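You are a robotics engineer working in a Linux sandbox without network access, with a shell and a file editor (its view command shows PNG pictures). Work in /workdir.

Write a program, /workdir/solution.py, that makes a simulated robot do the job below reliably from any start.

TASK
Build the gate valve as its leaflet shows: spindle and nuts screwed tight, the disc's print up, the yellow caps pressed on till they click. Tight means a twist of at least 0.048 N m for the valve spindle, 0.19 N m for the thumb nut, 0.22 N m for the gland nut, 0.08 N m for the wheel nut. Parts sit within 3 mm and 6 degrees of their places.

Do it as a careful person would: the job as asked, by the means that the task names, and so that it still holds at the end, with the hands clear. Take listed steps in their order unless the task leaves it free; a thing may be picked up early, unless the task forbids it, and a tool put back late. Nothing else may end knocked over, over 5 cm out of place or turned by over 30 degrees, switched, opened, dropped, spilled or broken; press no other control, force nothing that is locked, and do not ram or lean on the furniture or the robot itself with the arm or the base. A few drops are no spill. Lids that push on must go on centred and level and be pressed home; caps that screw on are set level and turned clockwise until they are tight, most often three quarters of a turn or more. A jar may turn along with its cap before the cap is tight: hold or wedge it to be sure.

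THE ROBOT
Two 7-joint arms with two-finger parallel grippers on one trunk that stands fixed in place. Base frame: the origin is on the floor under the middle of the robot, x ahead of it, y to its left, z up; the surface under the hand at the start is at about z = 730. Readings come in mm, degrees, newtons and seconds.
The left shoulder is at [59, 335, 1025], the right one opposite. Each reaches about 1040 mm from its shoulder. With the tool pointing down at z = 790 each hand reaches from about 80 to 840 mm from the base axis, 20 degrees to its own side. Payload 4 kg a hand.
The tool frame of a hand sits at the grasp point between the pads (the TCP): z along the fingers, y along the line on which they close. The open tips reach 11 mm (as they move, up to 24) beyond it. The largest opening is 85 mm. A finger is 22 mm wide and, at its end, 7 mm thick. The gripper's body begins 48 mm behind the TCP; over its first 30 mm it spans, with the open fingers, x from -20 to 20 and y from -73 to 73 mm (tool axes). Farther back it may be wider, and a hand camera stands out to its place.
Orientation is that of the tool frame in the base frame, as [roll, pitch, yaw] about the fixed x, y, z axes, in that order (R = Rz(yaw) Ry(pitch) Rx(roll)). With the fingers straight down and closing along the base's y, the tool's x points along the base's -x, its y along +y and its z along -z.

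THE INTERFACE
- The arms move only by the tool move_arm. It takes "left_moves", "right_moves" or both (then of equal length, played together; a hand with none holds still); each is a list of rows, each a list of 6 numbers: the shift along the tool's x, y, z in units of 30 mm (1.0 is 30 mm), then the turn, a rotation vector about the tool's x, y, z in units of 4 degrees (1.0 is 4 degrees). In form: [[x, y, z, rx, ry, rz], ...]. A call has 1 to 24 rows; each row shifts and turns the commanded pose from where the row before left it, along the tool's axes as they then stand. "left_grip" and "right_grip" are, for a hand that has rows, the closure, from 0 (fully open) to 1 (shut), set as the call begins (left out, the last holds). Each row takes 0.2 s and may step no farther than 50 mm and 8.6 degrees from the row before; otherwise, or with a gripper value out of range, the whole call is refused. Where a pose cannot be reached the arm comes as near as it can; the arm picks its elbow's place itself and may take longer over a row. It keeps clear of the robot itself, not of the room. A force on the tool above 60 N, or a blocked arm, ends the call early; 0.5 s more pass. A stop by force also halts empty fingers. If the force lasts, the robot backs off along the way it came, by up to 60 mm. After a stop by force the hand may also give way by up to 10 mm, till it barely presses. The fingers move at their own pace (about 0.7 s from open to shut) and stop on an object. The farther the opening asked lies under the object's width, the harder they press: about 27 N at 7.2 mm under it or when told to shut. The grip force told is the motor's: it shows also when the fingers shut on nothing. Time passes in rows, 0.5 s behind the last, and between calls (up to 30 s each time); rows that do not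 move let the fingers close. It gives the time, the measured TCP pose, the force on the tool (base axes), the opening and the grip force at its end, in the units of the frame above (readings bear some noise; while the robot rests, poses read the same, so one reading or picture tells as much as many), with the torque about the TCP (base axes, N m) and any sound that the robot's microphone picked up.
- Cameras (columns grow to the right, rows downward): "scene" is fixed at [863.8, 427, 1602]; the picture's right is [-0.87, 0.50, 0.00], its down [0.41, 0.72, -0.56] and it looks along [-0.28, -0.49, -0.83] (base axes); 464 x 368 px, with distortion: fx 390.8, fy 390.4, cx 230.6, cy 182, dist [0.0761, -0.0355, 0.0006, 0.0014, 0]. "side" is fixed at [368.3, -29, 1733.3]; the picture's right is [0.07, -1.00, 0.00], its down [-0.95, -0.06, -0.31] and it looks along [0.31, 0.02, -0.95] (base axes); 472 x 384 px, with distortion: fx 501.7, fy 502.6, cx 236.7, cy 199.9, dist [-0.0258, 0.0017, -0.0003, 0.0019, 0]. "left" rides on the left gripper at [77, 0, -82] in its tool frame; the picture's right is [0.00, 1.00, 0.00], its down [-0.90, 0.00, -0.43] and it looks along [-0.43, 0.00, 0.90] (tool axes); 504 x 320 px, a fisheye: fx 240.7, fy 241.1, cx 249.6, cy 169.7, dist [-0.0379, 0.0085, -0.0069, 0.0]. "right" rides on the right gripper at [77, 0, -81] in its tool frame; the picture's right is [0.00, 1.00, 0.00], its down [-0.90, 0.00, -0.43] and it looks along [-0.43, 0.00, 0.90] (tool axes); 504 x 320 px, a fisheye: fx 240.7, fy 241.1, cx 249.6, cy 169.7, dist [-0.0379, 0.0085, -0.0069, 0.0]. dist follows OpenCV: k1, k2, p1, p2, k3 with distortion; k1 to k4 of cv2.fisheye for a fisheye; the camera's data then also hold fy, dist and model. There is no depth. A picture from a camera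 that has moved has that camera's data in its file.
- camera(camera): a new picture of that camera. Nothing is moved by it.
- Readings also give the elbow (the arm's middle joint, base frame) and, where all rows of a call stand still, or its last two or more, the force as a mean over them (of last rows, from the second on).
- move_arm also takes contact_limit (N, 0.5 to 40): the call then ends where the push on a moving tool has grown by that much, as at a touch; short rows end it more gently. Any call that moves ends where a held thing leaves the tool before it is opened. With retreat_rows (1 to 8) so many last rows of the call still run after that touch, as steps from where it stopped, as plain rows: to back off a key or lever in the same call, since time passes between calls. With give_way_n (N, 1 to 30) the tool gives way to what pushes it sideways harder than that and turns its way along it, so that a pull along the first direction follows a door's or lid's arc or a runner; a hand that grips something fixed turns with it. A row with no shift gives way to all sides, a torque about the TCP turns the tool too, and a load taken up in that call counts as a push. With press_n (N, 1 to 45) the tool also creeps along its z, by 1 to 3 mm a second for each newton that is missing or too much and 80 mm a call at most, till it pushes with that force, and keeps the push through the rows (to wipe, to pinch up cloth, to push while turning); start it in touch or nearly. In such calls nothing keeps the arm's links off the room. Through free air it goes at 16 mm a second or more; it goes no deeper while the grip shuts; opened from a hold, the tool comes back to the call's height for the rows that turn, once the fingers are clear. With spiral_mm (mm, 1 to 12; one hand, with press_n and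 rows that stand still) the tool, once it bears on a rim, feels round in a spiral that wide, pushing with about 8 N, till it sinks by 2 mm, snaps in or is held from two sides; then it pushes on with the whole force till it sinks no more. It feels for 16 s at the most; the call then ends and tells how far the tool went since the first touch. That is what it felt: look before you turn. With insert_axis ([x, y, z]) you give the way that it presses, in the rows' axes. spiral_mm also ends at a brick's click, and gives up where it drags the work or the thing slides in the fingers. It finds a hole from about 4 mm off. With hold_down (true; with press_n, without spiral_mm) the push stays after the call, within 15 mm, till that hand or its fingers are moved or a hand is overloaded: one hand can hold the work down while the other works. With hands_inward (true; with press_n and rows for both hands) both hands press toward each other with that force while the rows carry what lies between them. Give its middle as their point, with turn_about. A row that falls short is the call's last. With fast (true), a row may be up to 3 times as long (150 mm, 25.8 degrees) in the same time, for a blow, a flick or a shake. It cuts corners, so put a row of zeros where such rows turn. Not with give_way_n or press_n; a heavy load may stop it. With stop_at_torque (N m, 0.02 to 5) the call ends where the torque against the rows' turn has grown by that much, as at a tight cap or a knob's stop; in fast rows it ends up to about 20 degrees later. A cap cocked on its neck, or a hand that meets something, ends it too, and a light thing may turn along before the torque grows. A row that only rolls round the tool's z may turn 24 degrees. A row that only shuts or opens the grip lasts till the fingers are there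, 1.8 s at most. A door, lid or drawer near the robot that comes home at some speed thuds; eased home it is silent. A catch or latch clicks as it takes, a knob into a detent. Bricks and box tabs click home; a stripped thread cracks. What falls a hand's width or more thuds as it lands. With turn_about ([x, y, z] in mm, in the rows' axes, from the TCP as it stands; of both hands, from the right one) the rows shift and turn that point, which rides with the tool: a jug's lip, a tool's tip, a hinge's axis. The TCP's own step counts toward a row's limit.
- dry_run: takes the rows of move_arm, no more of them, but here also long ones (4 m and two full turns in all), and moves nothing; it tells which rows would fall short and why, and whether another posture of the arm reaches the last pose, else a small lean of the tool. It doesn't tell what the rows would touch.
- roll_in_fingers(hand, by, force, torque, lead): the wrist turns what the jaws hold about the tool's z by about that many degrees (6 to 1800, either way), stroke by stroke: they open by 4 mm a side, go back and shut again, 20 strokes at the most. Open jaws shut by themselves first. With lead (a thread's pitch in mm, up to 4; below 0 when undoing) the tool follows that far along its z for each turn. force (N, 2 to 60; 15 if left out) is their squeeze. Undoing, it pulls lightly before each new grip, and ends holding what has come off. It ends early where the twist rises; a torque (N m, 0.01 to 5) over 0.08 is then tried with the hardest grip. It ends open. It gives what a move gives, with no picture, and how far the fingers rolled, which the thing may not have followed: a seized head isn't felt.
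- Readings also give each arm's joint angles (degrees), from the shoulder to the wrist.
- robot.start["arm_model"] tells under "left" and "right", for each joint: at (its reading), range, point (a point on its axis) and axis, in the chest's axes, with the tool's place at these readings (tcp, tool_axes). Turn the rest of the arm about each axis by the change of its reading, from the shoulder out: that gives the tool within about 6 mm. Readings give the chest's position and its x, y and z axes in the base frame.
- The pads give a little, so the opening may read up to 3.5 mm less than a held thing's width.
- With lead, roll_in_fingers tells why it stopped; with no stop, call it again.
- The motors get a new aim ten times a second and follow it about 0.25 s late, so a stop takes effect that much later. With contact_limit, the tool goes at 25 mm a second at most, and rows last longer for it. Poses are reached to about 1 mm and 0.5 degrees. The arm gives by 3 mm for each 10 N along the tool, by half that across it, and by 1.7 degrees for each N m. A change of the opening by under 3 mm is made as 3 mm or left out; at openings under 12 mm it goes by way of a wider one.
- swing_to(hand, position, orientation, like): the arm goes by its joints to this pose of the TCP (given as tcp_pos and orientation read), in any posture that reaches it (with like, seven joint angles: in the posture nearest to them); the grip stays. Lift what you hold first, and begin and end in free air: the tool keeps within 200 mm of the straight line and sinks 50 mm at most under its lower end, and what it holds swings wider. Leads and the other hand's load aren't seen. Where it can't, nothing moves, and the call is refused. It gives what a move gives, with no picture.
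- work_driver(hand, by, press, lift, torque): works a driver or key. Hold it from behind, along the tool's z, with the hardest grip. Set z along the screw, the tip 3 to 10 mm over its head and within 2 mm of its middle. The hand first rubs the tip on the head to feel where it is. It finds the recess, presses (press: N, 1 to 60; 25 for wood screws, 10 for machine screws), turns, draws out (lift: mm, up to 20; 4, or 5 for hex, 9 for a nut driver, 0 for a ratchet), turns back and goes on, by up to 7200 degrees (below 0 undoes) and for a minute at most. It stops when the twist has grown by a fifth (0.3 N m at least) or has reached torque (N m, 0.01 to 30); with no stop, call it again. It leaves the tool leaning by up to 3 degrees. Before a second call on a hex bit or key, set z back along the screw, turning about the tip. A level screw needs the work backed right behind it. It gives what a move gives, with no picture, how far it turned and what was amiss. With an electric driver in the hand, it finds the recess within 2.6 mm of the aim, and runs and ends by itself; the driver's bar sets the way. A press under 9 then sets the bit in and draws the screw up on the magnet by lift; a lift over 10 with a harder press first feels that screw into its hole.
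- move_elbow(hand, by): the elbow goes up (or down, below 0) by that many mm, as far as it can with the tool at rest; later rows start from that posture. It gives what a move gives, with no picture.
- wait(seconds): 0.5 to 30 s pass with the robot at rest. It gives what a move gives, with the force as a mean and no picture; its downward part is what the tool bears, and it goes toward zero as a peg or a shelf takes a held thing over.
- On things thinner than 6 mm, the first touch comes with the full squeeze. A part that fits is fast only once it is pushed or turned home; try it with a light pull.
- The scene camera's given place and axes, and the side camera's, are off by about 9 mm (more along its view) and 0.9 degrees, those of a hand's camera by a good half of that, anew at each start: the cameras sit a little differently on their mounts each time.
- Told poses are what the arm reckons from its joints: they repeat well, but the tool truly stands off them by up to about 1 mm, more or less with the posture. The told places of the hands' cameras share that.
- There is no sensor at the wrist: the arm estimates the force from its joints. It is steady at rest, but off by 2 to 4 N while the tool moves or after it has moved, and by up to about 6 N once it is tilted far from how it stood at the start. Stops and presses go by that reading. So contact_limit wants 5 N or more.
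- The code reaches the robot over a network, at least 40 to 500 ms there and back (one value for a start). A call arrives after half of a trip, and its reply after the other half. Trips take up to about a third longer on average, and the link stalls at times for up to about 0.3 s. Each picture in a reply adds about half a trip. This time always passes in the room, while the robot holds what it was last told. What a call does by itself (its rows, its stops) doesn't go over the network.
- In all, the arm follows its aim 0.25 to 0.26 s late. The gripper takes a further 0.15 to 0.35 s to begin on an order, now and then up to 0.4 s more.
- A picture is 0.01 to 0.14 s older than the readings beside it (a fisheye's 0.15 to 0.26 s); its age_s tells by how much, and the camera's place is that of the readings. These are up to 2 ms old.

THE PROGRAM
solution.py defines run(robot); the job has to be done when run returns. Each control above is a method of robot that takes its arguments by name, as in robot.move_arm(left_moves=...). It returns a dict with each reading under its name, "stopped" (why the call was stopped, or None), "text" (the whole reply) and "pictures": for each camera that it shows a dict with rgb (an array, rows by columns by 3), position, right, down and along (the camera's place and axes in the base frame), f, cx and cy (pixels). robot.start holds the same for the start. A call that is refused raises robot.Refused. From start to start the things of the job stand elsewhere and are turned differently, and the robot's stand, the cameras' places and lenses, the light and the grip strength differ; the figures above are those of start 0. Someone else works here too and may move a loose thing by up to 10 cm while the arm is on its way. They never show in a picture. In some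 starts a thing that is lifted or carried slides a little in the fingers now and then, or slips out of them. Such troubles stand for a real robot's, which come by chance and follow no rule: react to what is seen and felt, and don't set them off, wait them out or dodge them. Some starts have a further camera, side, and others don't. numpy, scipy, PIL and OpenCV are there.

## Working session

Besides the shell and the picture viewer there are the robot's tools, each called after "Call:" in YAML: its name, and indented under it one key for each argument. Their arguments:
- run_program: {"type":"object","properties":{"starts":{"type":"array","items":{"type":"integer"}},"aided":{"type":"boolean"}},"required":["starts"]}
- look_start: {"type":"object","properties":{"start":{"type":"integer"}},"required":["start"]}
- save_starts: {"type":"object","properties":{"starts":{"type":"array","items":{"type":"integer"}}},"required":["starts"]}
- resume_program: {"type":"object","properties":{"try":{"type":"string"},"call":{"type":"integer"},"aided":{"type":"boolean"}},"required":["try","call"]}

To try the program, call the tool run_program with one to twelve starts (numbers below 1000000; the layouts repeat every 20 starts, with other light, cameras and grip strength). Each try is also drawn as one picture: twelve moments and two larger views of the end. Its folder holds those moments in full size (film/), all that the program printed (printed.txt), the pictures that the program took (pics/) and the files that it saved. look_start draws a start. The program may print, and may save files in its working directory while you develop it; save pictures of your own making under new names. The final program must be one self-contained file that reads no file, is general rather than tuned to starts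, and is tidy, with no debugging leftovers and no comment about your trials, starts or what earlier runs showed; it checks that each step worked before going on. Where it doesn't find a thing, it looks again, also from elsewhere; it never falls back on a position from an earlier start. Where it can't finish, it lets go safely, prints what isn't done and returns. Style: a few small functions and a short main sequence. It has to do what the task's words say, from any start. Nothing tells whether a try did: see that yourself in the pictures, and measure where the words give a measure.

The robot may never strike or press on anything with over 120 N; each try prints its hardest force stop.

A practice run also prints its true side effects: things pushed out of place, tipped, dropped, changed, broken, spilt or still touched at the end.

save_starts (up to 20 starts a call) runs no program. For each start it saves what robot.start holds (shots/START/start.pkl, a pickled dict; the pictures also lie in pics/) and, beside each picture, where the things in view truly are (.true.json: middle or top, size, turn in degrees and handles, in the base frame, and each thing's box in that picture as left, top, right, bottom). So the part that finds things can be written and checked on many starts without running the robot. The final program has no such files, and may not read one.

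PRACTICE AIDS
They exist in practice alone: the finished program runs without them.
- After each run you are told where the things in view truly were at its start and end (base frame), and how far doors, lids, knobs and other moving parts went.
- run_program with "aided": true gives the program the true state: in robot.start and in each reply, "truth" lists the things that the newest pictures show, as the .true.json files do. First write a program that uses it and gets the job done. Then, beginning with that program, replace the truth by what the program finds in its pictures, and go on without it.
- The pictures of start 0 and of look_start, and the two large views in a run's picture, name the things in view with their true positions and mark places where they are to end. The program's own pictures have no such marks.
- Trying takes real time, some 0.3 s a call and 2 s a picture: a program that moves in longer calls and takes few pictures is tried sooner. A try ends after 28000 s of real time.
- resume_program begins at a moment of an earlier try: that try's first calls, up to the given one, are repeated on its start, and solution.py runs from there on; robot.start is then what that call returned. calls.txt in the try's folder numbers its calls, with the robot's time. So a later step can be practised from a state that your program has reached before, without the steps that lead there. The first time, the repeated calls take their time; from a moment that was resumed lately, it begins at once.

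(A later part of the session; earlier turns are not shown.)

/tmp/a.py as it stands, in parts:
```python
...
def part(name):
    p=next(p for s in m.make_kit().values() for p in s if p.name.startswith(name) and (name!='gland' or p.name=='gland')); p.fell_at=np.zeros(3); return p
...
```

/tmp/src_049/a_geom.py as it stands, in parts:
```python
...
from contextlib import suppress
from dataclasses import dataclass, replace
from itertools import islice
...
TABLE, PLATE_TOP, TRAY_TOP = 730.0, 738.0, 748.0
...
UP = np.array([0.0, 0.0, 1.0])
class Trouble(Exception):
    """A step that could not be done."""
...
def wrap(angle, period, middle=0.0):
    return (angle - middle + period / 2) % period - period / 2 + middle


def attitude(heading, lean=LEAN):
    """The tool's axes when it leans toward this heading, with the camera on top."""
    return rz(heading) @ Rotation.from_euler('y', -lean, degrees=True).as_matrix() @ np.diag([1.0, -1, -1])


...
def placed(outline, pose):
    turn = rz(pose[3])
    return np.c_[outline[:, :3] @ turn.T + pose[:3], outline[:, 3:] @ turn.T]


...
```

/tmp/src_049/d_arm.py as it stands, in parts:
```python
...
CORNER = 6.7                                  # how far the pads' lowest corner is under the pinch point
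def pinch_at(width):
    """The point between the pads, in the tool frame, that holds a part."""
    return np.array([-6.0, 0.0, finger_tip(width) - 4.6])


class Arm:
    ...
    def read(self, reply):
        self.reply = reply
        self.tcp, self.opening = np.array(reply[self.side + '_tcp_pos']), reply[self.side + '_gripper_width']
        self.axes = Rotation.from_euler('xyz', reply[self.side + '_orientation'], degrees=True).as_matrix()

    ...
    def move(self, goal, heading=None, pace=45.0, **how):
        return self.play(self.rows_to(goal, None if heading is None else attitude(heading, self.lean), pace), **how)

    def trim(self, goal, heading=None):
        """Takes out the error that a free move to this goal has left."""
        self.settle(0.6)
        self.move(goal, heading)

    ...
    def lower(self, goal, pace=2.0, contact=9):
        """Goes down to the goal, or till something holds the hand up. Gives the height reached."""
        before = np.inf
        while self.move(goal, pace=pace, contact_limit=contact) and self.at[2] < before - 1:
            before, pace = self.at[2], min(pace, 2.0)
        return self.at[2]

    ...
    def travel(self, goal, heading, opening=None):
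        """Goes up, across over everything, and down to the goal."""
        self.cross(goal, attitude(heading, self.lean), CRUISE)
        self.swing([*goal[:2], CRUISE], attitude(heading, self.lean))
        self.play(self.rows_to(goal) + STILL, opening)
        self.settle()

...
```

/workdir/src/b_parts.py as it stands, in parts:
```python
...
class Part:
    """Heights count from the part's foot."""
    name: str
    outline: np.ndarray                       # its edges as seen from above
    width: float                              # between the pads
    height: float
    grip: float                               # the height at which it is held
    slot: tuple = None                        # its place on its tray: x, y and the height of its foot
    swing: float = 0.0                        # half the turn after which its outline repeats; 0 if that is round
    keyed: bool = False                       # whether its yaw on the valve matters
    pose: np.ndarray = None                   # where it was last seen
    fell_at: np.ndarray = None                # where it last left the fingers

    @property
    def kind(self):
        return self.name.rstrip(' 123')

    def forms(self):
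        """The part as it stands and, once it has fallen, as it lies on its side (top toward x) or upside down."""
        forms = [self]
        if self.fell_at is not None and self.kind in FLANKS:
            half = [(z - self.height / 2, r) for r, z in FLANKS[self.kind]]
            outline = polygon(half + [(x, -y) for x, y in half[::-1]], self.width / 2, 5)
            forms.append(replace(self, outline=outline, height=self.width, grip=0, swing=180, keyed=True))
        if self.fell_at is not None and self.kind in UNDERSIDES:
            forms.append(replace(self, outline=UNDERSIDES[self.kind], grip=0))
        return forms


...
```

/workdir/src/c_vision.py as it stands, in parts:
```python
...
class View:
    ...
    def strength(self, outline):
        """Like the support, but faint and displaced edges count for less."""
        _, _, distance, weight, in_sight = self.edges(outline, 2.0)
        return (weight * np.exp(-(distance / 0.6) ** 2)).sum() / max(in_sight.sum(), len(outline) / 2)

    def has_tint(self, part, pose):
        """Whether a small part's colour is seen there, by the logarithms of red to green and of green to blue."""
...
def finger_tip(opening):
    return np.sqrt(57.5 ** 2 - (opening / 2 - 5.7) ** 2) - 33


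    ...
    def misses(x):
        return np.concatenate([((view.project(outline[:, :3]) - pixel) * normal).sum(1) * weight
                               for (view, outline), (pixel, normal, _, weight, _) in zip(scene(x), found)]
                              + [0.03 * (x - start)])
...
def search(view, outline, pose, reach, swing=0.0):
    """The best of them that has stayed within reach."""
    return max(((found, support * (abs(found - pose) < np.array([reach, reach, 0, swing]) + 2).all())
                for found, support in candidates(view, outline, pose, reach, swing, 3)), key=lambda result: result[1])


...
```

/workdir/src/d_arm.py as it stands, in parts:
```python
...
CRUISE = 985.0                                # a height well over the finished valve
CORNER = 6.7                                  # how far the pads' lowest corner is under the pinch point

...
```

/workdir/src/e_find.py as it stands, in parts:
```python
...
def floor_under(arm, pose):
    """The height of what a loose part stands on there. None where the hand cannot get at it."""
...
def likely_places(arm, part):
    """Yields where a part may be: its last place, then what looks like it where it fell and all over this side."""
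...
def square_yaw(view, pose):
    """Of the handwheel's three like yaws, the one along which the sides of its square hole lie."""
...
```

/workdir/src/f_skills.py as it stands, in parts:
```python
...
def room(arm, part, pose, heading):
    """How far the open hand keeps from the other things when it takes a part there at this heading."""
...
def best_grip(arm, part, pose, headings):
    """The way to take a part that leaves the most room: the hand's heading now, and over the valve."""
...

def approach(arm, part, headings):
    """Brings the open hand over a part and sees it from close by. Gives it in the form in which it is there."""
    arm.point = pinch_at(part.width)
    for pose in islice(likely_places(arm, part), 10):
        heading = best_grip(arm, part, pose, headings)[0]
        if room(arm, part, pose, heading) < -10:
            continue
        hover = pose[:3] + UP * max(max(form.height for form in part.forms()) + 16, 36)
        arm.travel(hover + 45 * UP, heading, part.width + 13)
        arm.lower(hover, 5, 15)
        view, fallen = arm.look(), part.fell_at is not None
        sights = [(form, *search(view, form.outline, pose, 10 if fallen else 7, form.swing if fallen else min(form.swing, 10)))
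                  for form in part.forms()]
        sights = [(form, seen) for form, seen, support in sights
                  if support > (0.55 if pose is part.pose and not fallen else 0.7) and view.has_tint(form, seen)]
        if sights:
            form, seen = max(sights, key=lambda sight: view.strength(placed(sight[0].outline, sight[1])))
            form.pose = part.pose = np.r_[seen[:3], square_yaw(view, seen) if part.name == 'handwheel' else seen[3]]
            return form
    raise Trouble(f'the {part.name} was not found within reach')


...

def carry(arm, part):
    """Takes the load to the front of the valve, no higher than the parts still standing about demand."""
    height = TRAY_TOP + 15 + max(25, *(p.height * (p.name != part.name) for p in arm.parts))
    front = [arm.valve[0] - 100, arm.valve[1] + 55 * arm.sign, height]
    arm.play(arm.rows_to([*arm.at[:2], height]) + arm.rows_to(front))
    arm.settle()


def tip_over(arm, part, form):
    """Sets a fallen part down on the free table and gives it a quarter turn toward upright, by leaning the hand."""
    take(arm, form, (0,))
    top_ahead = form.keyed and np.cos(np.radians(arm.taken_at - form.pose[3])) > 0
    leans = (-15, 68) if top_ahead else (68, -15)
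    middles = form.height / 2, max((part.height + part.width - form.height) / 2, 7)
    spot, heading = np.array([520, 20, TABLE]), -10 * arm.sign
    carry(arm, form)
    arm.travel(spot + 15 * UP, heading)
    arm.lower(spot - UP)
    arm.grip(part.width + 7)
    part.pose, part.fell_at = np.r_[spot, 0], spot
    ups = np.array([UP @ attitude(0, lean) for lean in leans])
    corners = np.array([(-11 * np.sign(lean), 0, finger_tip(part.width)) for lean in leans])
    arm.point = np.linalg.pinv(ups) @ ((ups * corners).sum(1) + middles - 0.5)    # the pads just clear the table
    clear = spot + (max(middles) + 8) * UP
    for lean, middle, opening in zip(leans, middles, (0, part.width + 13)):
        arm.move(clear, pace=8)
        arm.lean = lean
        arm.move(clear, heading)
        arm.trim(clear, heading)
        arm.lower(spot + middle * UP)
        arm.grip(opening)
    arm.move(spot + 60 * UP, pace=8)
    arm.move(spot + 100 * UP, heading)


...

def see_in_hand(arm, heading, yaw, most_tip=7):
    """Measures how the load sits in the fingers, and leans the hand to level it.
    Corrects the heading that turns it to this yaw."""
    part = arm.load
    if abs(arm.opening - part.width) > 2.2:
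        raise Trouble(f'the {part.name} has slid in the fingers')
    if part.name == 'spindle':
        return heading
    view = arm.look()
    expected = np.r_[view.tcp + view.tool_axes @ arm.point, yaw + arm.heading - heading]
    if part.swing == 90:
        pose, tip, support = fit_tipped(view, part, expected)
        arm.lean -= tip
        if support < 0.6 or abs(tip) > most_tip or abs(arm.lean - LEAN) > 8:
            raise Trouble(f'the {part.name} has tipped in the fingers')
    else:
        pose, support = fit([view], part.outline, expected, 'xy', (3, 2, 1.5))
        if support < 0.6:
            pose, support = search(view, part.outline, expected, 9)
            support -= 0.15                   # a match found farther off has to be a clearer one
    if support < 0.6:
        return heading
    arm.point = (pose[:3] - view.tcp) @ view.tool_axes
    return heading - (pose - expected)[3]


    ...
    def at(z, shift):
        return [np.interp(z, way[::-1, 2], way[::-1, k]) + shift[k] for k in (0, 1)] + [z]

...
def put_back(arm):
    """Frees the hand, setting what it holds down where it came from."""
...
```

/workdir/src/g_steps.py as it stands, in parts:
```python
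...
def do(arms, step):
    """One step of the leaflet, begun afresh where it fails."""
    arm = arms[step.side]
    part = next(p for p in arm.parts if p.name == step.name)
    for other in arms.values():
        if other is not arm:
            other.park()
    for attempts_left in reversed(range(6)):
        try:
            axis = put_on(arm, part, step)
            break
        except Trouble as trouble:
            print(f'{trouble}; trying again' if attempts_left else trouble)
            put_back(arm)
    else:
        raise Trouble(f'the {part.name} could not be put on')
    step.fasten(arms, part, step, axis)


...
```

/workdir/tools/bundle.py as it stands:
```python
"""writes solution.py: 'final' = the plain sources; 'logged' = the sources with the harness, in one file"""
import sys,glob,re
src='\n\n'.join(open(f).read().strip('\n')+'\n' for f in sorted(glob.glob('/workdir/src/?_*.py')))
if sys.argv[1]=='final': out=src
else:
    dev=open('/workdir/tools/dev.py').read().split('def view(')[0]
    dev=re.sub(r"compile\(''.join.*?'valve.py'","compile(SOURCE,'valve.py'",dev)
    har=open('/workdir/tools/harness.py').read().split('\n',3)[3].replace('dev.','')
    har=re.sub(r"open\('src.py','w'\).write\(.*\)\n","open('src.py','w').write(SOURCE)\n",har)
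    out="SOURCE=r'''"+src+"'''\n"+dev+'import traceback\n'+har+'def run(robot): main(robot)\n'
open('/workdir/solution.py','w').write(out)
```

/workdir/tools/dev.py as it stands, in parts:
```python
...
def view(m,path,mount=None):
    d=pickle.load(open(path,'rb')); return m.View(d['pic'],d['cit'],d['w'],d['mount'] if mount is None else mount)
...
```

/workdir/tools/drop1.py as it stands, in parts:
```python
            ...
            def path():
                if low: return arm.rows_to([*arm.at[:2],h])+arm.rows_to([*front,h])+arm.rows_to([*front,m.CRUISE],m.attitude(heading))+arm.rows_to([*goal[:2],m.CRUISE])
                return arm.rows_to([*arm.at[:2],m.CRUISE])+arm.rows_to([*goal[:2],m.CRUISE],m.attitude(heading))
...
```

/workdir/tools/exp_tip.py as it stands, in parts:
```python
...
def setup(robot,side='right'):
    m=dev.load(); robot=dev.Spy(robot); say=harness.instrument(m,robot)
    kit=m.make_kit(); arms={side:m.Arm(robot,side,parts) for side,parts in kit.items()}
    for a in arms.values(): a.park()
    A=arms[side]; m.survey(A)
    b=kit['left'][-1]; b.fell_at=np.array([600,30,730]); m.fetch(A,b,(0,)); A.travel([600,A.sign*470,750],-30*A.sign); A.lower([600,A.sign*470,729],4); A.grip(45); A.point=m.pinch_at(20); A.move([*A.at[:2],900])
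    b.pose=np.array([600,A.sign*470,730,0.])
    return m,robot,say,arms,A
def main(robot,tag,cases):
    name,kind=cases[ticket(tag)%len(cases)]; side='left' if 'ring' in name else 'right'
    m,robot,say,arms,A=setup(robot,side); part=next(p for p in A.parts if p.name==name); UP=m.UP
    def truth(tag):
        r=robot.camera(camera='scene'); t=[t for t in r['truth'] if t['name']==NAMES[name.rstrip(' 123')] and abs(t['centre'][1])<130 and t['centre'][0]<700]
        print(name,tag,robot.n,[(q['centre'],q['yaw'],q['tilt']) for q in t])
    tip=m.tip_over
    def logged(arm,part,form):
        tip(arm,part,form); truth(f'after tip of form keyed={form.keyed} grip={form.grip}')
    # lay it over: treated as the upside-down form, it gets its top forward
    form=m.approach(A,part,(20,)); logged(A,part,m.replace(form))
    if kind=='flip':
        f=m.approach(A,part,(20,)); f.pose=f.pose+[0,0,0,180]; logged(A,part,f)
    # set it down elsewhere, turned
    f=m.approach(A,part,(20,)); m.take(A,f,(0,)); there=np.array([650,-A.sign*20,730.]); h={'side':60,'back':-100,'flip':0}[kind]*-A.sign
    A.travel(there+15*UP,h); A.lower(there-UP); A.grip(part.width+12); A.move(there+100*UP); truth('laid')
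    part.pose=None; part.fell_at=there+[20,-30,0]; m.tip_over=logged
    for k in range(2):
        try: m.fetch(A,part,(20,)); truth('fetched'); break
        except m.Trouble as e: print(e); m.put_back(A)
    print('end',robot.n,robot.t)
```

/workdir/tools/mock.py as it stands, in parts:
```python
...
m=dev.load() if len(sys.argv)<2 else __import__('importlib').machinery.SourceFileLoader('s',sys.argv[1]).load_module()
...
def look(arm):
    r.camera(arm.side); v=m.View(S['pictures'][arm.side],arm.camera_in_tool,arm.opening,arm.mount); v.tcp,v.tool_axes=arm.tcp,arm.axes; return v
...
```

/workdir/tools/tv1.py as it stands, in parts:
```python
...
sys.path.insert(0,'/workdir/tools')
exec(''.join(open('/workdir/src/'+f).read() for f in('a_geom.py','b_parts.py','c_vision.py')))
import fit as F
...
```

View /workdir/view/m.png

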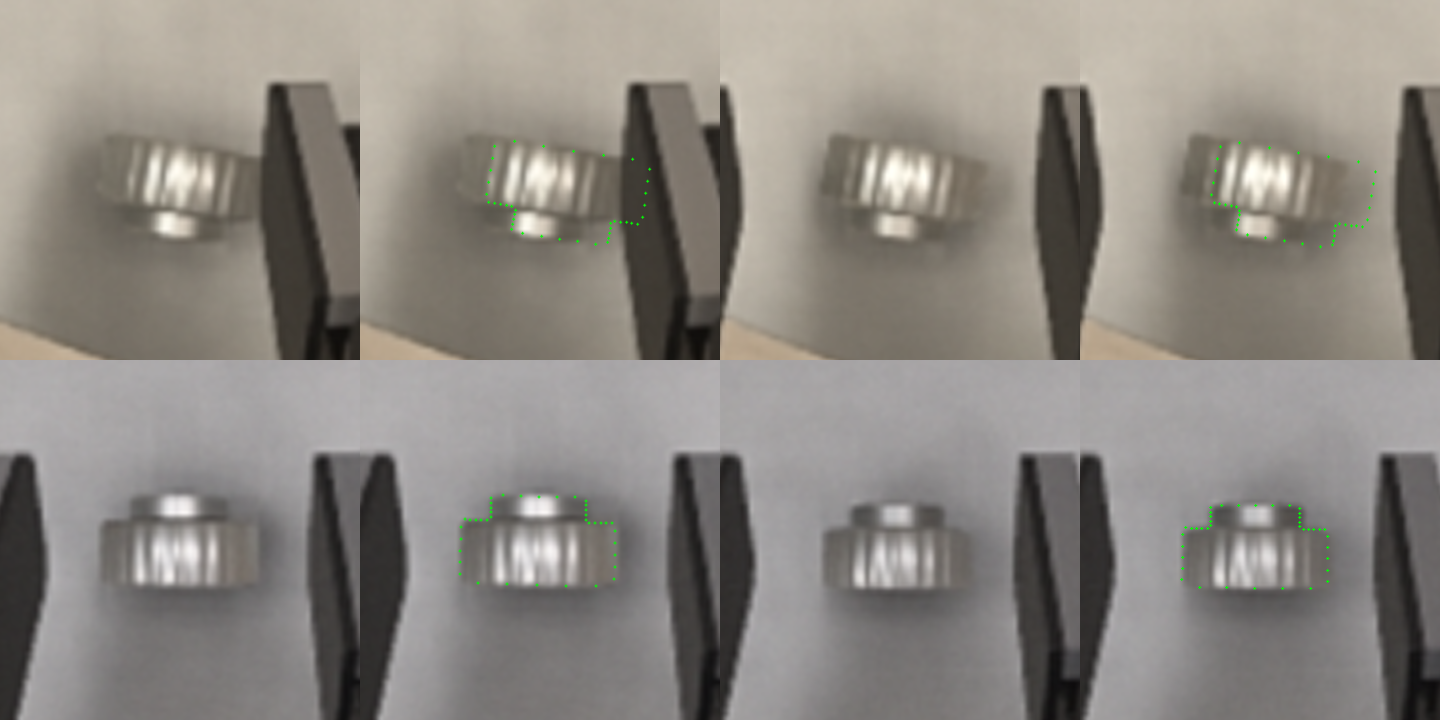

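```bash
cd /workdir; python3 - <<'E'
def sub(f,a,b):
    s=open('src/'+f).read(); assert s.count(a)==1,(f,a,s.count(a)); open('src/'+f,'w').write(s.replace(a,b))
sub('a_geom.py','import dataclass, replace','import dataclass, field, replace')
sub('b_parts.py',"""where it last left the fingers
""","""where it last left the fingers
    misses: list = field(default_factory=list)    # where the fingers have missed it
""")
s=open('src/f_skills.py').read(); a=s.index('def approach('); b=s.index('def carry(')
s=s[:a]+'''def recognise(view, part, pose):
    """The form of a part that a close view shows near this pose, if any."""
    if part.fell_at is None:
        sights = [(part, *search(view, part.outline, pose, 7, min(part.swing, 10)))]
    else:
        sights = [(form, *search(view, form.outline, pose, 10, form.swing)) for form in part.forms()]
    expected = pose is part.pose and part.fell_at is None
    sights = [(form, seen) for form, seen, support in sights
              if support > (0.55 if expected or form.swing == 180 else 0.7) and (expected or view.has_tint(form, seen))]
    if sights:
        form, seen = max(sights, key=lambda sight: view.strength(placed(sight[0].outline, sight[1])))
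        form.pose = part.pose = np.r_[seen[:3], square_yaw(view, seen) if part.name == 'handwheel' else seen[3]]
        return form


def approach(arm, part, headings):
    """Brings the open hand over a part and sees it from close by. Gives it in the form in which it is there."""
    arm.point = pinch_at(part.width)
    for pose in islice(likely_places(arm, part), 12):
        heading = best_grip(arm, part, pose, headings)[0]
        if room(arm, part, pose, heading) < -10 or sum(np.hypot(*(pose - miss)[:2]) < 10 for miss in part.misses) > 1:
            continue
        hover = pose[:3] + UP * max(36, *(form.height + 16 for form in part.forms()))
        arm.travel(hover + 45 * UP, heading, part.width + 13)
        arm.lower(hover, 5, 15)
        if form := recognise(arm.look(), part, pose):
            return form
    raise Trouble(f'the {part.name} was not found within reach')


def take(arm, part, headings):
    """Takes the part under the hand and steers by its foot from then on. Gives the heading for the valve."""
    arm.taken_at, later = best_grip(arm, part, part.pose, headings)
    grip, floor = part.pose[:3] + UP * part.grip, floor_under(arm, part.pose) or TABLE
    if grip[2] < floor + CORNER - 1:            # lying flat: the pads' corners go right down to the floor
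        grip[2] = floor + CORNER - 0.7
    arm.move([*grip[:2], arm.at[2]], arm.taken_at)
    arm.lower(grip + 5 * UP, 4, 12)
    if arm.lower(grip) < grip[2] + 3:
        arm.grip(0)
    if abs(arm.opening - part.width) > 2:
        part.fell_at = part.pose
        part.misses.append(part.pose)
        raise Trouble(f'the fingers missed the {part.name}')
    arm.point, arm.load = (part.pose[:3] - arm.tcp) @ arm.axes * [1, 0, 1], part
    arm.move(arm.at + UP * (14 if part.height < 70 else 36), pace=4)
    return later


'''+s[b:]
a=s.index('def tip_over('); b=s.index('def see_in_hand(')
s=s[:a]+'''def line_up(arm, part, form):
    """Sets a fallen part down on the free spot, with its axis pointing away from the robot."""
    by_ends = replace(form, width=part.height)
    ways = [(form, 0), (by_ends, -90 * arm.sign)] if form.keyed else [(form, 0)]

    def ease(way):
        heading = best_grip(arm, way[0], form.pose, way[1:])[0]
        return room(arm, way[0], form.pose, heading) - abs(heading + 20 * arm.sign) / 10
    held, heading = max(ways, key=ease)
    arm.grip(held.width + 17)
    take(arm, held, (heading,))
    carry(arm, held)
    arm.move(FREE_SPOT + 25 * UP, heading)
    arm.lower(FREE_SPOT - UP)
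    arm.grip(held.width + 12)


def tip_over(arm, part, form):
    """Gives a fallen part a quarter turn toward upright by leaning the hand, with the pads just clear of the table."""
    spot, heading = form.pose[:3], wrap(form.pose[3], 180) * form.keyed
    leans = (-15, 68) if form.keyed and abs(wrap(form.pose[3], 360)) < 90 else (68, -15)
    middles = form.height / 2, max((part.height + part.width - form.height) / 2, 7)
    ups = np.array([UP @ attitude(0, lean) for lean in leans])
    corners = np.array([(-11 * np.sign(lean), 0, finger_tip(part.width)) for lean in leans])
    arm.point = np.linalg.pinv(ups) @ ((ups * corners).sum(1) + middles - 0.5)
    clear = spot + (part.width + 10) * UP
    arm.grip(part.width + 20)
    for arm.lean, middle, opening in zip(leans, middles, (0, part.width + 13)):
        arm.move(clear, heading)
        arm.trim(clear, heading)
        arm.lower(spot + middle * UP)
        arm.grip(opening)
        arm.move(clear, pace=8)


def fetch(arm, part, headings):
    """Finds a part, stands it up if it has fallen over, and takes it. Gives the heading for the valve."""
    for _ in range(6):
        form = approach(arm, part, headings)
        if form is part:
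            return take(arm, part, headings)
        if np.linalg.norm(form.pose[:3] - FREE_SPOT) > 25 or abs(wrap(form.pose[3], 180)) * form.keyed > 25:
            line_up(arm, part, form)
        else:
            tip_over(arm, part, form)
        part.pose, part.fell_at = np.r_[arm.at[:2], TABLE, 0], arm.at
        arm.move(arm.at + 40 * UP, pace=8)
    raise Trouble(f'the {part.name} does not stand up')


'''+s[b:]
open('src/f_skills.py','w').write(s)
sub('d_arm.py',"CORNER = 6.7 ","FREE_SPOT = np.array([535.0, 10.0, TABLE])    # near enough for the hand to lean either way\nCORNER = 6.7 ")
sub('g_steps.py',"range(6)","range(8)")
s=open('tools/exp_tip.py').read(); a=s.index('    tip=m.tip_over')
s=s[:a]+'''    def log(fn):
        f=getattr(m,fn)
        def logged(arm,part,form): f(arm,part,form); truth(f'after {fn} keyed={form.keyed} grip={form.grip} pose={form.pose}')
        setattr(m,fn,logged)
    def away(): part.pose,part.fell_at=np.r_[A.at[:2],730,0],A.at; A.move(A.at+40*UP,pace=8)
    m.line_up(A,part,m.approach(A,part,(20,))); away(); f=m.replace(part); m.tip_over(A,part,f); away()
    f=part.forms()[1]; f.pose=part.pose
    if kind=='flip': f.pose=f.pose+[0,0,0,180]; m.tip_over(A,part,f); away(); f=part.forms()[2]; f.pose=part.pose
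    A.point=m.pinch_at(part.width); A.grip(part.width+20); A.move(A.at+10*UP,0)
    m.take(A,f,(0,)); there=np.array([650,-A.sign*20,730.]); h={'side':75,'side2':115,'back':-30,'flip':0}[kind]*-A.sign
    A.move(A.at+60*UP); A.move([*there[:2],A.at[2]],h); A.lower(there+12*UP,5); A.grip(part.width+12) if kind=='side2' else (A.lower(there-UP),A.grip(part.width+12)); A.move(there+100*UP); truth('laid')
    part.pose=None; part.fell_at=there+[20,-30,0]; log('tip_over'); log('line_up')
    for k in range(3):
        try: m.fetch(A,part,(20,)); truth('fetched'); break
        except m.Trouble as e: print(e); m.put_back(A)
    print('end',robot.n,robot.t)
'''
s=s.replace("A.travel([600,A.sign*470,750],-30*A.sign); A.lower([600,A.sign*470,729],4)","A.move([*A.at[:2],880]); A.move([640,A.sign*470,880],-30*A.sign); A.lower([640,A.sign*470,729],8)").replace("[600,A.sign*470,730,0.]","[640,A.sign*470,730,0.]")
open('tools/exp_tip.py','w').write(s)
E
cat > solution.py <<'E'
import sys; sys.path.insert(0,'/workdir/tools')
import exp_tip
def run(robot): exp_tip.main(robot,'c',[('thumb nut 1','flip'),('gland','side2'),('cap 1','side'),('thumb nut 2','side'),('gland nut','back'),('gland','flip')])
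E
python3 tools/mock.py
```

```text
wedge 43; spindle 172; gasket 41; thrust washer 53; bonnet 73; washer 1 45; washer 2 39; thumb nut 1 270; thumb nut 2 270; cap 1 52; cap 2 49; packing ring 1 51; packing ring 2 45; packing ring 3 46; gland 45; gland nut 204; handwheel 52; disc 37; wheel nut 253; 
 1916.0000000001673 971 103
```

Call:
run_program:
  starts: [1,3,5,8,10,14]
  aided: true

```text
start 1: the program ran to its end; ended at 269 s after 134 calls; force stops 0; side effects: gv gland nut is still touched; picture: runs/051_start1/film.png
truly, at the start (base frame, mm): gate wedge middle [742.0, 286.0, 785.0], turned -84.0 degrees; thrust washer middle [755.0, 173.0, 757.0], turned -84.0 degrees; bonnet gasket middle [590.0, 215.0, 758.0], turned -84.0 degrees; valve bonnet middle [592.0, 30.0, 762.0], turned -103.0 degrees; bonnet washer middle [758.0, -195.0, 757.0], turned -91.0 degrees; bonnet washer middle [703.0, -194.0, 757.0], turned -91.0 degrees; packing ring middle [667.0, 277.0, 757.0], turned -84.0 degrees; packing ring middle [673.0, 223.0, 757.0], turned -84.0 degrees; packing ring middle [678.0, 169.0, 757.0], turned -84.0 degrees; packing gland middle [648.0, -194.0, 754.0], turned -91.0 degrees; spare handwheel middle [554.0, -97.0, 734.0], turned -79.0 degrees; wheel disc middle [647.0, -248.0, 757.0], turned -91.0 degrees; valve spindle middle [750.0, 226.0, 807.0], turned -84.0 degrees; thumb nut middle [757.0, -249.0, 755.0], turned -91.0 degrees; stud cap middle [757.0, -303.0, 755.0], turned -91.0 degrees; thumb nut middle [702.0, -248.0, 755.0], turned -91.0 degrees
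truly, at the end (base frame, mm): gate wedge middle [742.0, 286.0, 785.0], turned -84.0 degrees; thrust washer middle [755.0, 173.0, 757.0], turned -84.0 degrees; bonnet gasket middle [590.0, 215.0, 758.0], turned -84.0 degrees; valve bonnet middle [642.0, -468.0, 762.0], turned -60.0 degrees; bonnet washer middle [758.0, -195.0, 757.0], turned -91.0 degrees; bonnet washer middle [703.0, -194.0, 757.0], turned -91.0 degrees; packing ring middle [667.0, 277.0, 757.0], turned -84.0 degrees; packing ring middle [673.0, 223.0, 757.0], turned -84.0 degrees; packing ring middle [678.0, 169.0, 757.0], turned -84.0 degrees; packing gland middle [648.0, -194.0, 754.0], turned -91.0 degrees; spare handwheel middle [554.0, -97.0, 734.0], turned -79.0 degrees; wheel disc middle [647.0, -248.0, 757.0], turned -91.0 degrees; valve spindle middle [750.0, 226.0, 807.0], turned -84.0 degrees; thumb nut middle [757.0, -249.0, 755.0], turned -91.0 degrees; stud cap middle [757.0, -303.0, 755.0], turned -91.0 degrees; thumb nut middle [702.0, -248.0, 755.0], turned -91.0 degrees
gland nut laid 83 []
gland nut after line_up keyed=True grip=0 pose=[649.91  20.88 730.   -30.31] 103 []
gland nut after tip_over keyed=True grip=0 pose=[537.19  10.86 730.    -0.48] 121 []
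124 REFUSED swing_to it found no way there; nothing moved
gland nut fetched 134 []
end 134 268.4

start 3: the program ran to its end; ended at 334 s after 187 calls; force stops 0; side effects: gv gland is still touched; picture: runs/051_start3/film.png
truly, at the start (base frame, mm): gate wedge middle [769.0, 284.0, 785.0], turned -90.0 degrees; thrust washer middle [769.0, 171.0, 757.0], turned -90.0 degrees; bonnet gasket middle [610.0, 230.0, 758.0], turned -90.0 degrees; valve bonnet middle [616.0, 26.0, 762.0], turned -88.0 degrees; bonnet washer middle [789.0, -251.0, 757.0], turned -93.0 degrees; bonnet washer middle [734.0, -248.0, 757.0], turned -93.0 degrees; packing ring middle [693.0, 283.0, 757.0], turned -90.0 degrees; packing ring middle [693.0, 229.0, 757.0], turned -90.0 degrees; packing ring middle [692.0, 175.0, 757.0], turned -90.0 degrees; packing gland middle [679.0, -245.0, 754.0], turned -93.0 degrees; spare handwheel middle [563.0, -108.0, 734.0], turned -68.0 degrees; wheel disc middle [676.0, -299.0, 757.0], turned -93.0 degrees; valve spindle middle [770.0, 224.0, 807.0], turned -90.0 degrees; thumb nut middle [786.0, -305.0, 755.0], turned -93.0 degrees; stud cap middle [783.0, -358.0, 755.0], turned -93.0 degrees; thumb nut middle [731.0, -302.0, 755.0], turned -93.0 degrees
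truly, at the end (base frame, mm): gate wedge middle [769.0, 284.0, 785.0], turned -90.0 degrees; thrust washer middle [769.0, 171.0, 757.0], turned -90.0 degrees; bonnet gasket middle [610.0, 230.0, 758.0], turned -90.0 degrees; valve bonnet middle [640.0, -469.0, 762.0], turned -60.0 degrees; bonnet washer middle [789.0, -251.0, 757.0], turned -93.0 degrees; bonnet washer middle [734.0, -248.0, 757.0], turned -93.0 degrees; packing ring middle [693.0, 283.0, 757.0], turned -90.0 degrees; packing ring middle [693.0, 229.0, 757.0], turned -90.0 degrees; packing ring middle [692.0, 175.0, 757.0], turned -90.0 degrees; packing gland middle [537.0, 14.0, 751.0], turned -76.0 degrees; spare handwheel middle [563.0, -108.0, 734.0], turned -68.0 degrees; wheel disc middle [676.0, -299.0, 757.0], turned -93.0 degrees; valve spindle middle [770.0, 224.0, 807.0], turned -90.0 degrees; thumb nut middle [786.0, -305.0, 755.0], turned -93.0 degrees; stud cap middle [783.0, -358.0, 755.0], turned -93.0 degrees; thumb nut middle [731.0, -302.0, 755.0], turned -93.0 degrees
gland laid 95 [([649.0, 19.0, 736.0], -106.0, 180)]
gland after line_up keyed=False grip=0 pose=[650.25  19.74 730.     0.  ] 119 [([534.0, 11.0, 736.0], -101.0, 180)]
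the fingers missed the gland
gland after tip_over keyed=False grip=0 pose=[534.01  11.81 730.     0.  ] 157 [([538.0, 12.0, 740.0], -86.0, 76)]
gland after tip_over keyed=True grip=0 pose=[ 539.71   13.08  730.   -180.09] 175 [([537.0, 13.0, 736.0], -76.0, 0)]
gland fetched 187 [([537.0, 14.0, 751.0], -76.0, 0)]
end 187 333.7

start 5: the program ran to its end; ended at 179 s after 100 calls; force stops 0; side effects: gv gland is still touched; picture: runs/051_start5/film.png
truly, at the start (base frame, mm): gate wedge middle [789.0, 281.0, 785.0], turned -120.0 degrees; thrust washer middle [733.0, 183.0, 757.0], turned -120.0 degrees; bonnet gasket middle [624.0, 314.0, 758.0], turned -120.0 degrees; valve bonnet middle [595.0, 26.0, 762.0], turned -90.0 degrees; bonnet washer middle [789.0, -318.0, 757.0], turned -128.0 degrees; bonnet washer middle [746.0, -284.0, 757.0], turned -128.0 degrees; packing ring middle [723.0, 319.0, 757.0], turned -120.0 degrees; packing ring middle [696.0, 272.0, 757.0], turned -120.0 degrees; packing ring middle [668.0, 225.0, 757.0], turned -120.0 degrees; packing gland middle [702.0, -250.0, 754.0], turned -128.0 degrees; spare handwheel middle [592.0, -112.0, 734.0], turned -62.0 degrees; wheel disc middle [669.0, -293.0, 757.0], turned -128.0 degrees; valve spindle middle [760.0, 229.0, 807.0], turned -120.0 degrees; thumb nut middle [756.0, -361.0, 755.0], turned -128.0 degrees; stud cap middle [722.0, -403.0, 755.0], turned -128.0 degrees; thumb nut middle [712.0, -327.0, 755.0], turned -128.0 degrees
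truly, at the end (base frame, mm): gate wedge middle [789.0, 281.0, 785.0], turned -120.0 degrees; thrust washer middle [733.0, 183.0, 757.0], turned -120.0 degrees; bonnet gasket middle [624.0, 314.0, 758.0], turned -120.0 degrees; valve bonnet middle [642.0, -470.0, 762.0], turned -60.0 degrees; bonnet washer middle [789.0, -318.0, 757.0], turned -128.0 degrees; bonnet washer middle [746.0, -284.0, 757.0], turned -128.0 degrees; packing ring middle [723.0, 319.0, 757.0], turned -120.0 degrees; packing ring middle [696.0, 272.0, 757.0], turned -120.0 degrees; packing ring middle [668.0, 225.0, 757.0], turned -120.0 degrees; packing gland middle [655.0, 10.0, 752.0], turned 22.0 degrees; spare handwheel middle [592.0, -112.0, 734.0], turned -62.0 degrees; wheel disc middle [669.0, -293.0, 757.0], turned -128.0 degrees; valve spindle middle [760.0, 229.0, 807.0], turned -120.0 degrees; thumb nut middle [756.0, -361.0, 755.0], turned -128.0 degrees; stud cap middle [722.0, -403.0, 755.0], turned -128.0 degrees; thumb nut middle [712.0, -327.0, 755.0], turned -128.0 degrees
gland laid 85 [([655.0, 10.0, 736.0], 23.0, 0)]
gland fetched 100 [([655.0, 10.0, 752.0], 22.0, 0)]
end 100 179.0

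start 8: the program ran to its end; ended at 303 s after 163 calls; force stops 0; side effects: gv nut1 is still touched; picture: runs/051_start8/film.png
truly, at the start (base frame, mm): gate wedge middle [738.0, 317.0, 785.0], turned -76.0 degrees; thrust washer middle [768.0, 208.0, 757.0], turned -76.0 degrees; bonnet gasket middle [598.0, 225.0, 758.0], turned -76.0 degrees; valve bonnet middle [567.0, 19.0, 762.0], turned -92.0 degrees; bonnet washer middle [761.0, -239.0, 757.0], turned -97.0 degrees; bonnet washer middle [706.0, -233.0, 757.0], turned -97.0 degrees; packing ring middle [665.0, 298.0, 757.0], turned -76.0 degrees; packing ring middle [679.0, 245.0, 757.0], turned -76.0 degrees; packing ring middle [692.0, 193.0, 757.0], turned -76.0 degrees; packing gland middle [652.0, -226.0, 754.0], turned -97.0 degrees; spare handwheel middle [566.0, -112.0, 734.0], turned -74.0 degrees; wheel disc middle [645.0, -280.0, 757.0], turned -97.0 degrees; valve spindle middle [754.0, 260.0, 807.0], turned -76.0 degrees; thumb nut middle [755.0, -293.0, 755.0], turned -97.0 degrees; stud cap middle [748.0, -346.0, 755.0], turned -97.0 degrees; thumb nut middle [700.0, -286.0, 755.0], turned -97.0 degrees
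truly, at the end (base frame, mm): gate wedge middle [738.0, 317.0, 785.0], turned -76.0 degrees; thrust washer middle [768.0, 208.0, 757.0], turned -76.0 degrees; bonnet gasket middle [598.0, 225.0, 758.0], turned -76.0 degrees; valve bonnet middle [643.0, -471.0, 762.0], turned -60.0 degrees; bonnet washer middle [761.0, -239.0, 757.0], turned -97.0 degrees; bonnet washer middle [706.0, -233.0, 757.0], turned -97.0 degrees; packing ring middle [665.0, 298.0, 757.0], turned -76.0 degrees; packing ring middle [679.0, 245.0, 757.0], turned -76.0 degrees; packing ring middle [692.0, 193.0, 757.0], turned -76.0 degrees; packing gland middle [652.0, -226.0, 754.0], turned -97.0 degrees; spare handwheel middle [566.0, -112.0, 734.0], turned -74.0 degrees; wheel disc middle [645.0, -280.0, 757.0], turned -97.0 degrees; valve spindle middle [754.0, 260.0, 807.0], turned -76.0 degrees; thumb nut middle [755.0, -293.0, 755.0], turned -97.0 degrees; stud cap middle [748.0, -346.0, 755.0], turned -97.0 degrees; thumb nut middle [537.0, 12.0, 751.0], turned -96.0 degrees
thumb nut 1 laid 95 [([649.0, 18.0, 737.0], -94.0, 180)]
thumb nut 1 after line_up keyed=False grip=0 pose=[646.96  18.83 730.     0.  ] 115 [([538.0, 11.0, 737.0], -88.0, 180)]
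thumb nut 1 after tip_over keyed=False grip=0 pose=[535.56  10.5  730.     0.  ] 133 [([539.0, 7.0, 743.0], -90.0, 90)]
thumb nut 1 after tip_over keyed=True grip=0 pose=[ 536.3    11.65  730.   -178.98] 151 [([537.0, 13.0, 737.0], -96.0, 0)]
thumb nut 1 fetched 163 [([537.0, 12.0, 751.0], -96.0, 0)]
end 163 303.2

start 10: the program crashed; ended at 76 s after 37 calls; force stops 0; side effects: none; picture: runs/051_start10/film.png
truly, at the start (base frame, mm): gate wedge middle [743.0, 337.0, 785.0], turned -73.0 degrees; thrust washer middle [777.0, 229.0, 757.0], turned -73.0 degrees; bonnet gasket middle [607.0, 238.0, 758.0], turned -73.0 degrees; valve bonnet middle [569.0, 50.0, 762.0], turned -77.0 degrees; bonnet washer middle [721.0, -216.0, 757.0], turned -86.0 degrees; bonnet washer middle [666.0, -220.0, 757.0], turned -86.0 degrees; packing ring middle [671.0, 314.0, 757.0], turned -73.0 degrees; packing ring middle [686.0, 262.0, 757.0], turned -73.0 degrees; packing ring middle [702.0, 210.0, 757.0], turned -73.0 degrees; packing gland middle [611.0, -224.0, 754.0], turned -86.0 degrees; spare handwheel middle [577.0, -82.0, 734.0], turned -62.0 degrees; wheel disc middle [615.0, -278.0, 757.0], turned -86.0 degrees; valve spindle middle [761.0, 279.0, 807.0], turned -73.0 degrees; thumb nut middle [725.0, -270.0, 755.0], turned -86.0 degrees; stud cap middle [729.0, -323.0, 755.0], turned -86.0 degrees; thumb nut middle [670.0, -274.0, 755.0], turned -86.0 degrees
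truly, at the end (base frame, mm): gate wedge middle [743.0, 337.0, 785.0], turned -73.0 degrees; thrust washer middle [777.0, 229.0, 757.0], turned -73.0 degrees; bonnet gasket middle [607.0, 238.0, 758.0], turned -73.0 degrees; valve bonnet middle [567.0, 49.0, 762.0], turned -73.0 degrees; bonnet washer middle [721.0, -216.0, 757.0], turned -86.0 degrees; bonnet washer middle [666.0, -220.0, 757.0], turned -86.0 degrees; packing ring middle [671.0, 314.0, 757.0], turned -73.0 degrees; packing ring middle [686.0, 262.0, 757.0], turned -73.0 degrees; packing ring middle [702.0, 210.0, 757.0], turned -73.0 degrees; packing gland middle [611.0, -224.0, 754.0], turned -86.0 degrees; spare handwheel middle [577.0, -82.0, 734.0], turned -62.0 degrees; wheel disc middle [615.0, -278.0, 757.0], turned -86.0 degrees; valve spindle middle [761.0, 279.0, 807.0], turned -73.0 degrees; thumb nut middle [725.0, -270.0, 755.0], turned -86.0 degrees; stud cap middle [729.0, -323.0, 755.0], turned -86.0 degrees; thumb nut middle [670.0, -274.0, 755.0], turned -86.0 degrees
Traceback (most recent call last):
  File "solution.py", line 3, in run
    def run(robot): exp_tip.main(robot,'c',[('thumb nut 1','flip'),('gland','side2'),('cap 1','side'),('thumb nut 2','side'),('gland nut','back'),('gland','flip')])
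                    ~~~~~~~~~~~~^^^^^^^^^^^^^^^^^^^^^^^^^^^^^^^^^^^^^^^^^^^^^^^^^^^^^^^^^^^^^^^^^^^^^^^^^^^^^^^^^^^^^^^^^^^^^^^^^^^^^^^^^^^^^^^^^^^^^^^^^^^^^^^^^^^^
  File "/workdir/tools/exp_tip.py", line 18, in main
    m,robot,say,arms,A=setup(robot,side); part=next(p for p in A.parts if p.name==name); UP=m.UP
                       ~~~~~^^^^^^^^^^^^
  File "/workdir/tools/exp_tip.py", line 13, in setup
    b=kit['left'][-1]; b.fell_at=np.array([600,30,730]); m.fetch(A,b,(0,)); A.move([*A.at[:2],880]); A.move([640,A.sign*470,880],-30*A.sign); A.lower([640,A.sign*470,729],8); A.grip(45); A.point=m.pinch_at(20); A.move([*A.at[:2],900])
                                                                            ~~~~~~^^^^^^^^^^^^^^^^^
  File "valve.py", line 444, in move
  File "valve.py", line 424, in play
  File "valve.py", line 439, in check
valve.Slipped: the bonnet slipped out of the fingers

start 14: the program ran to its end; ended at 359 s after 162 calls; force stops 0; side effects: gv nut0 is still touched; picture: runs/051_start14/film.png
truly, at the start (base frame, mm): gate wedge middle [723.0, 296.0, 785.0], turned -86.0 degrees; thrust washer middle [734.0, 184.0, 757.0], turned -86.0 degrees; bonnet gasket middle [570.0, 229.0, 758.0], turned -86.0 degrees; valve bonnet middle [604.0, 22.0, 762.0], turned -78.0 degrees; bonnet washer middle [766.0, -264.0, 757.0], turned -106.0 degrees; bonnet washer middle [714.0, -248.0, 757.0], turned -106.0 degrees; packing ring middle [648.0, 289.0, 757.0], turned -86.0 degrees; packing ring middle [652.0, 235.0, 757.0], turned -86.0 degrees; packing ring middle [657.0, 182.0, 757.0], turned -86.0 degrees; packing gland middle [661.0, -232.0, 754.0], turned -106.0 degrees; spare handwheel middle [576.0, -123.0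, 734.0], turned -48.0 degrees; wheel disc middle [646.0, -284.0, 757.0], turned -106.0 degrees; valve spindle middle [730.0, 236.0, 807.0], turned -86.0 degrees; thumb nut middle [751.0, -315.0, 755.0], turned -106.0 degrees; stud cap middle [736.0, -367.0, 755.0], turned -106.0 degrees; thumb nut middle [698.0, -300.0, 755.0], turned -106.0 degrees
truly, at the end (base frame, mm): gate wedge middle [723.0, 296.0, 785.0], turned -86.0 degrees; thrust washer middle [734.0, 184.0, 757.0], turned -86.0 degrees; bonnet gasket middle [570.0, 229.0, 758.0], turned -86.0 degrees; valve bonnet middle [640.0, -470.0, 762.0], turned -60.0 degrees; bonnet washer middle [766.0, -264.0, 757.0], turned -106.0 degrees; bonnet washer middle [714.0, -248.0, 757.0], turned -106.0 degrees; packing ring middle [648.0, 289.0, 757.0], turned -86.0 degrees; packing ring middle [652.0, 235.0, 757.0], turned -86.0 degrees; packing ring middle [657.0, 182.0, 757.0], turned -86.0 degrees; packing gland middle [661.0, -232.0, 754.0], turned -106.0 degrees; spare handwheel middle [576.0, -123.0, 734.0], turned -48.0 degrees; wheel disc middle [646.0, -284.0, 757.0], turned -106.0 degrees; valve spindle middle [730.0, 236.0, 807.0], turned -86.0 degrees; thumb nut middle [538.0, -64.0, 750.0], turned 41.0 degrees; stud cap middle [736.0, -367.0, 755.0], turned -106.0 degrees; thumb nut middle [698.0, -300.0, 755.0], turned -106.0 degrees
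thumb nut 2 laid 83 [([656.0, 22.0, 743.0], -16.0, 90)]
thumb nut 2 after line_up keyed=True grip=0 pose=[655.24  20.38 730.    75.14] 123 [([535.0, 11.0, 742.0], 90.0, 90)]
thumb nut 2 after tip_over keyed=True grip=0 pose=[ 533.9     9.12  730.   -179.8 ] 141 [([534.0, 9.0, 737.0], 43.0, 0)]
thumb nut 2 fetched 162 [([538.0, -64.0, 751.0], 41.0, 1)]
end 162 358.2
```

```bash
cd /workdir; sed -n '/^#11[0-9]/,/^#150/p' runs/051_start3/trace.txt | cut -c1-140 | head -30; sed -n '/^#8[0-9]/,$p' runs/051_start14/trace.txt | cut -c1-140 | head -50; python3 tools/bundle.py final; python3 -m pyflakes solution.py 2>&1 | head; python3 tools/mock.py solution.py; awk 'length>130' solution.py | head; wc -l solution.py
```

```text
#111 t210 lower take z740.7 (-0.3) xy[-0.7  0.1] F[-0.5  0.9 -1.9]
#112 t212 lower take z736.1 (+0.1) xy[-0.8   0.24] F[ 0.9 -0.7 -2.8]
#117 t222 lower line_up z730.0 (+1.0) xy[0.01 0.79] F[-0.1  1.5  0.8]
#120 t225 place gland [534.96  11.4  730.     0.  ]
#125 t234 search recognise v125 d[0.5  0.22 0.   0.  ] s0.80
#125 t234 search recognise v125 d[ -2.88   0.13   0.   140.9 ] s0.53
#125 t234 search recognise v125 d[-0.4  -0.27  0.    0.  ] s0.74
#127 t237 lower take z747.8 (+0.8) xy[-0.25 -0.02] F[-0.2  1.2 -3.5]
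#128 t238 lower take z742.3 (+0.3) xy[-0.35  0.08] F[-1.6 -1.5 -2.7]
#131 t243 place gland [535.46  11.62 730.     0.  ]
#136 t249 search recognise v136 d[-0.37  0.65  0.    0.  ] s0.67
#136 t249 search recognise v136 d[  1.72   2.57   0.   -23.66] s0.55
#136 t249 search recognise v136 d[-0.7   0.71  0.    0.  ] s0.68
#140 t255 place gland [534.76  12.21 730.     0.  ]
#145 t263 search recognise v145 d[0.2  0.04 0.   0.  ] s0.76
#145 t263 search recognise v145 d[  -1.69   -0.34    0.   -106.92] s0.55
#145 t263 search recognise v145 d[-0.75 -0.39  0.    0.  ] s0.79
#149 t271 lower tip_over z735.6 (-0.9) xy[-0.87  0.06] F[ 1.  -1.5 -3.1]
#154 t281 lower tip_over z742.8 (+1.3) xy[-0.03 -0.15] F[-0.3  1.7  0.9]
#158 t286 place gland [534.4   11.24 730.     0.  ]
#163 t295 search recognise v163 d[1.88 2.08 0.   0.  ] s0.45
#163 t295 search recognise v163 d[   5.31    1.84    0.   -180.09] s0.85
#163 t295 search recognise v163 d[ 5.04 -2.57  0.    0.  ] s0.38
#167 t302 lower tip_over z741.6 (+0.1) xy[ 0.25 -0.96] F[-0.8  0.2 -3.6]
#172 t314 lower tip_over z737.8 (+0.8) xy[-0.05 -0.69] F[-2.   3.2 -0.6]
#176 t318 place gland [539.89  12.82 730.     0.  ]
#181 t327 search recognise v181 d[-2.62  1.26  0.    0.  ] s1.00
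#181 t327 search recognise v181 d[ -5.18   4.52   0.   -52.55] s0.45
#181 t327 search recognise v181 d[-2.57  1.36  0.    0.  ] s0.41
#183 t330 lower take z747.2 (+0.2) xy[-0.41 -0.37] F[ 1.8  0.8 -2.4]
#80 t190 lower main z730.0 (+1.0) xy[ 0.6  -0.36] F[-0.8 -1.9  3.2]
#107 t241 place thumb nut 2 [655.84  23.53 730.     0.  ]
#112 t255 search recognise v112 d[-2.38 -0.14  0.    0.  ] s0.44
#112 t255 search recognise v112 d[-0.6  -3.15  0.   75.14] s0.62
#112 t255 search recognise v112 d[ 0.23 -3.75  0.    0.  ] s0.54
#115 t261 lower take z741.3 (+0.3) xy[-0.83 -0.14] F[ 0.9  0.4 -0.1]
#116 t263 lower take z736.4 (+0.4) xy[-0.73 -0.24] F[1.2 0.1 0.4]
#121 t275 lower line_up z729.8 (+0.8) xy[0.32 0.17] F[ 0.4 -2.2  3. ]
#124 t280 place thumb nut 2 [535.42  10.27 730.     0.  ]
#129 t292 search recognise v129 d[-4.74 -1.12  0.    0.  ] s0.48
#129 t292 search recognise v129 d[  -1.52   -1.15    0.   -179.8 ] s0.85
#129 t292 search recognise v129 d[-4.54 -0.7   0.    0.  ] s0.47
#133 t301 lower tip_over z743.6 (+1.1) xy[ 0.1  -0.13] F[1.3 0.7 1.1]
#138 t314 lower tip_over z739.7 (+2.7) xy[ 0.36 -0.1 ] F[-0.9 -1.6  2.1]
#142 t320 place thumb nut 2 [534.7    8.62 730.     0.  ]
#147 t330 search recognise v147 d[-4.05 -1.04  0.    0.  ] s0.15
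#147 t330 search recognise v147 d[ -7.97   3.04   0.   -71.53] s0.40
#147 t330 search recognise v147 d[-6.39  0.12  0.    0.  ] s0.11
#151 t338 place thumb nut 2 [536.73 -64.48 730.     0.  ]
#156 t349 search recognise v156 d[-0.5   0.11  0.    0.  ] s0.92
#156 t349 search recognise v156 d[-0.84  1.33  0.   93.07] s0.75
#156 t349 search recognise v156 d[-0.3   0.21  0.    0.  ] s0.73
#158 t353 lower take z742.8 (-1.2) xy[0.67 0.26] F[ 0.5  0.4 -1. ]
#159 t355 lower take z738.3 (-0.7) xy[0.57 0.06] F[2.2 0.6 0.4]
#161 t358 fetch thumb nut 2 w24.8 h20 point[-11.83  -0.    26.02] later20
python3.13: No module named pyflakes
wedge 43; spindle 172; gasket 41; thrust washer 53; bonnet 73; washer 1 45; washer 2 39; thumb nut 1 270; thumb nut 2 270; cap 1 52; cap 2 49; packing ring 1 51; packing ring 2 45; packing ring 3 46; gland 45; gland nut 204; handwheel 52; disc 37; wheel nut 253; 
 1916.0000000001673 971 103
1073 solution.py
```

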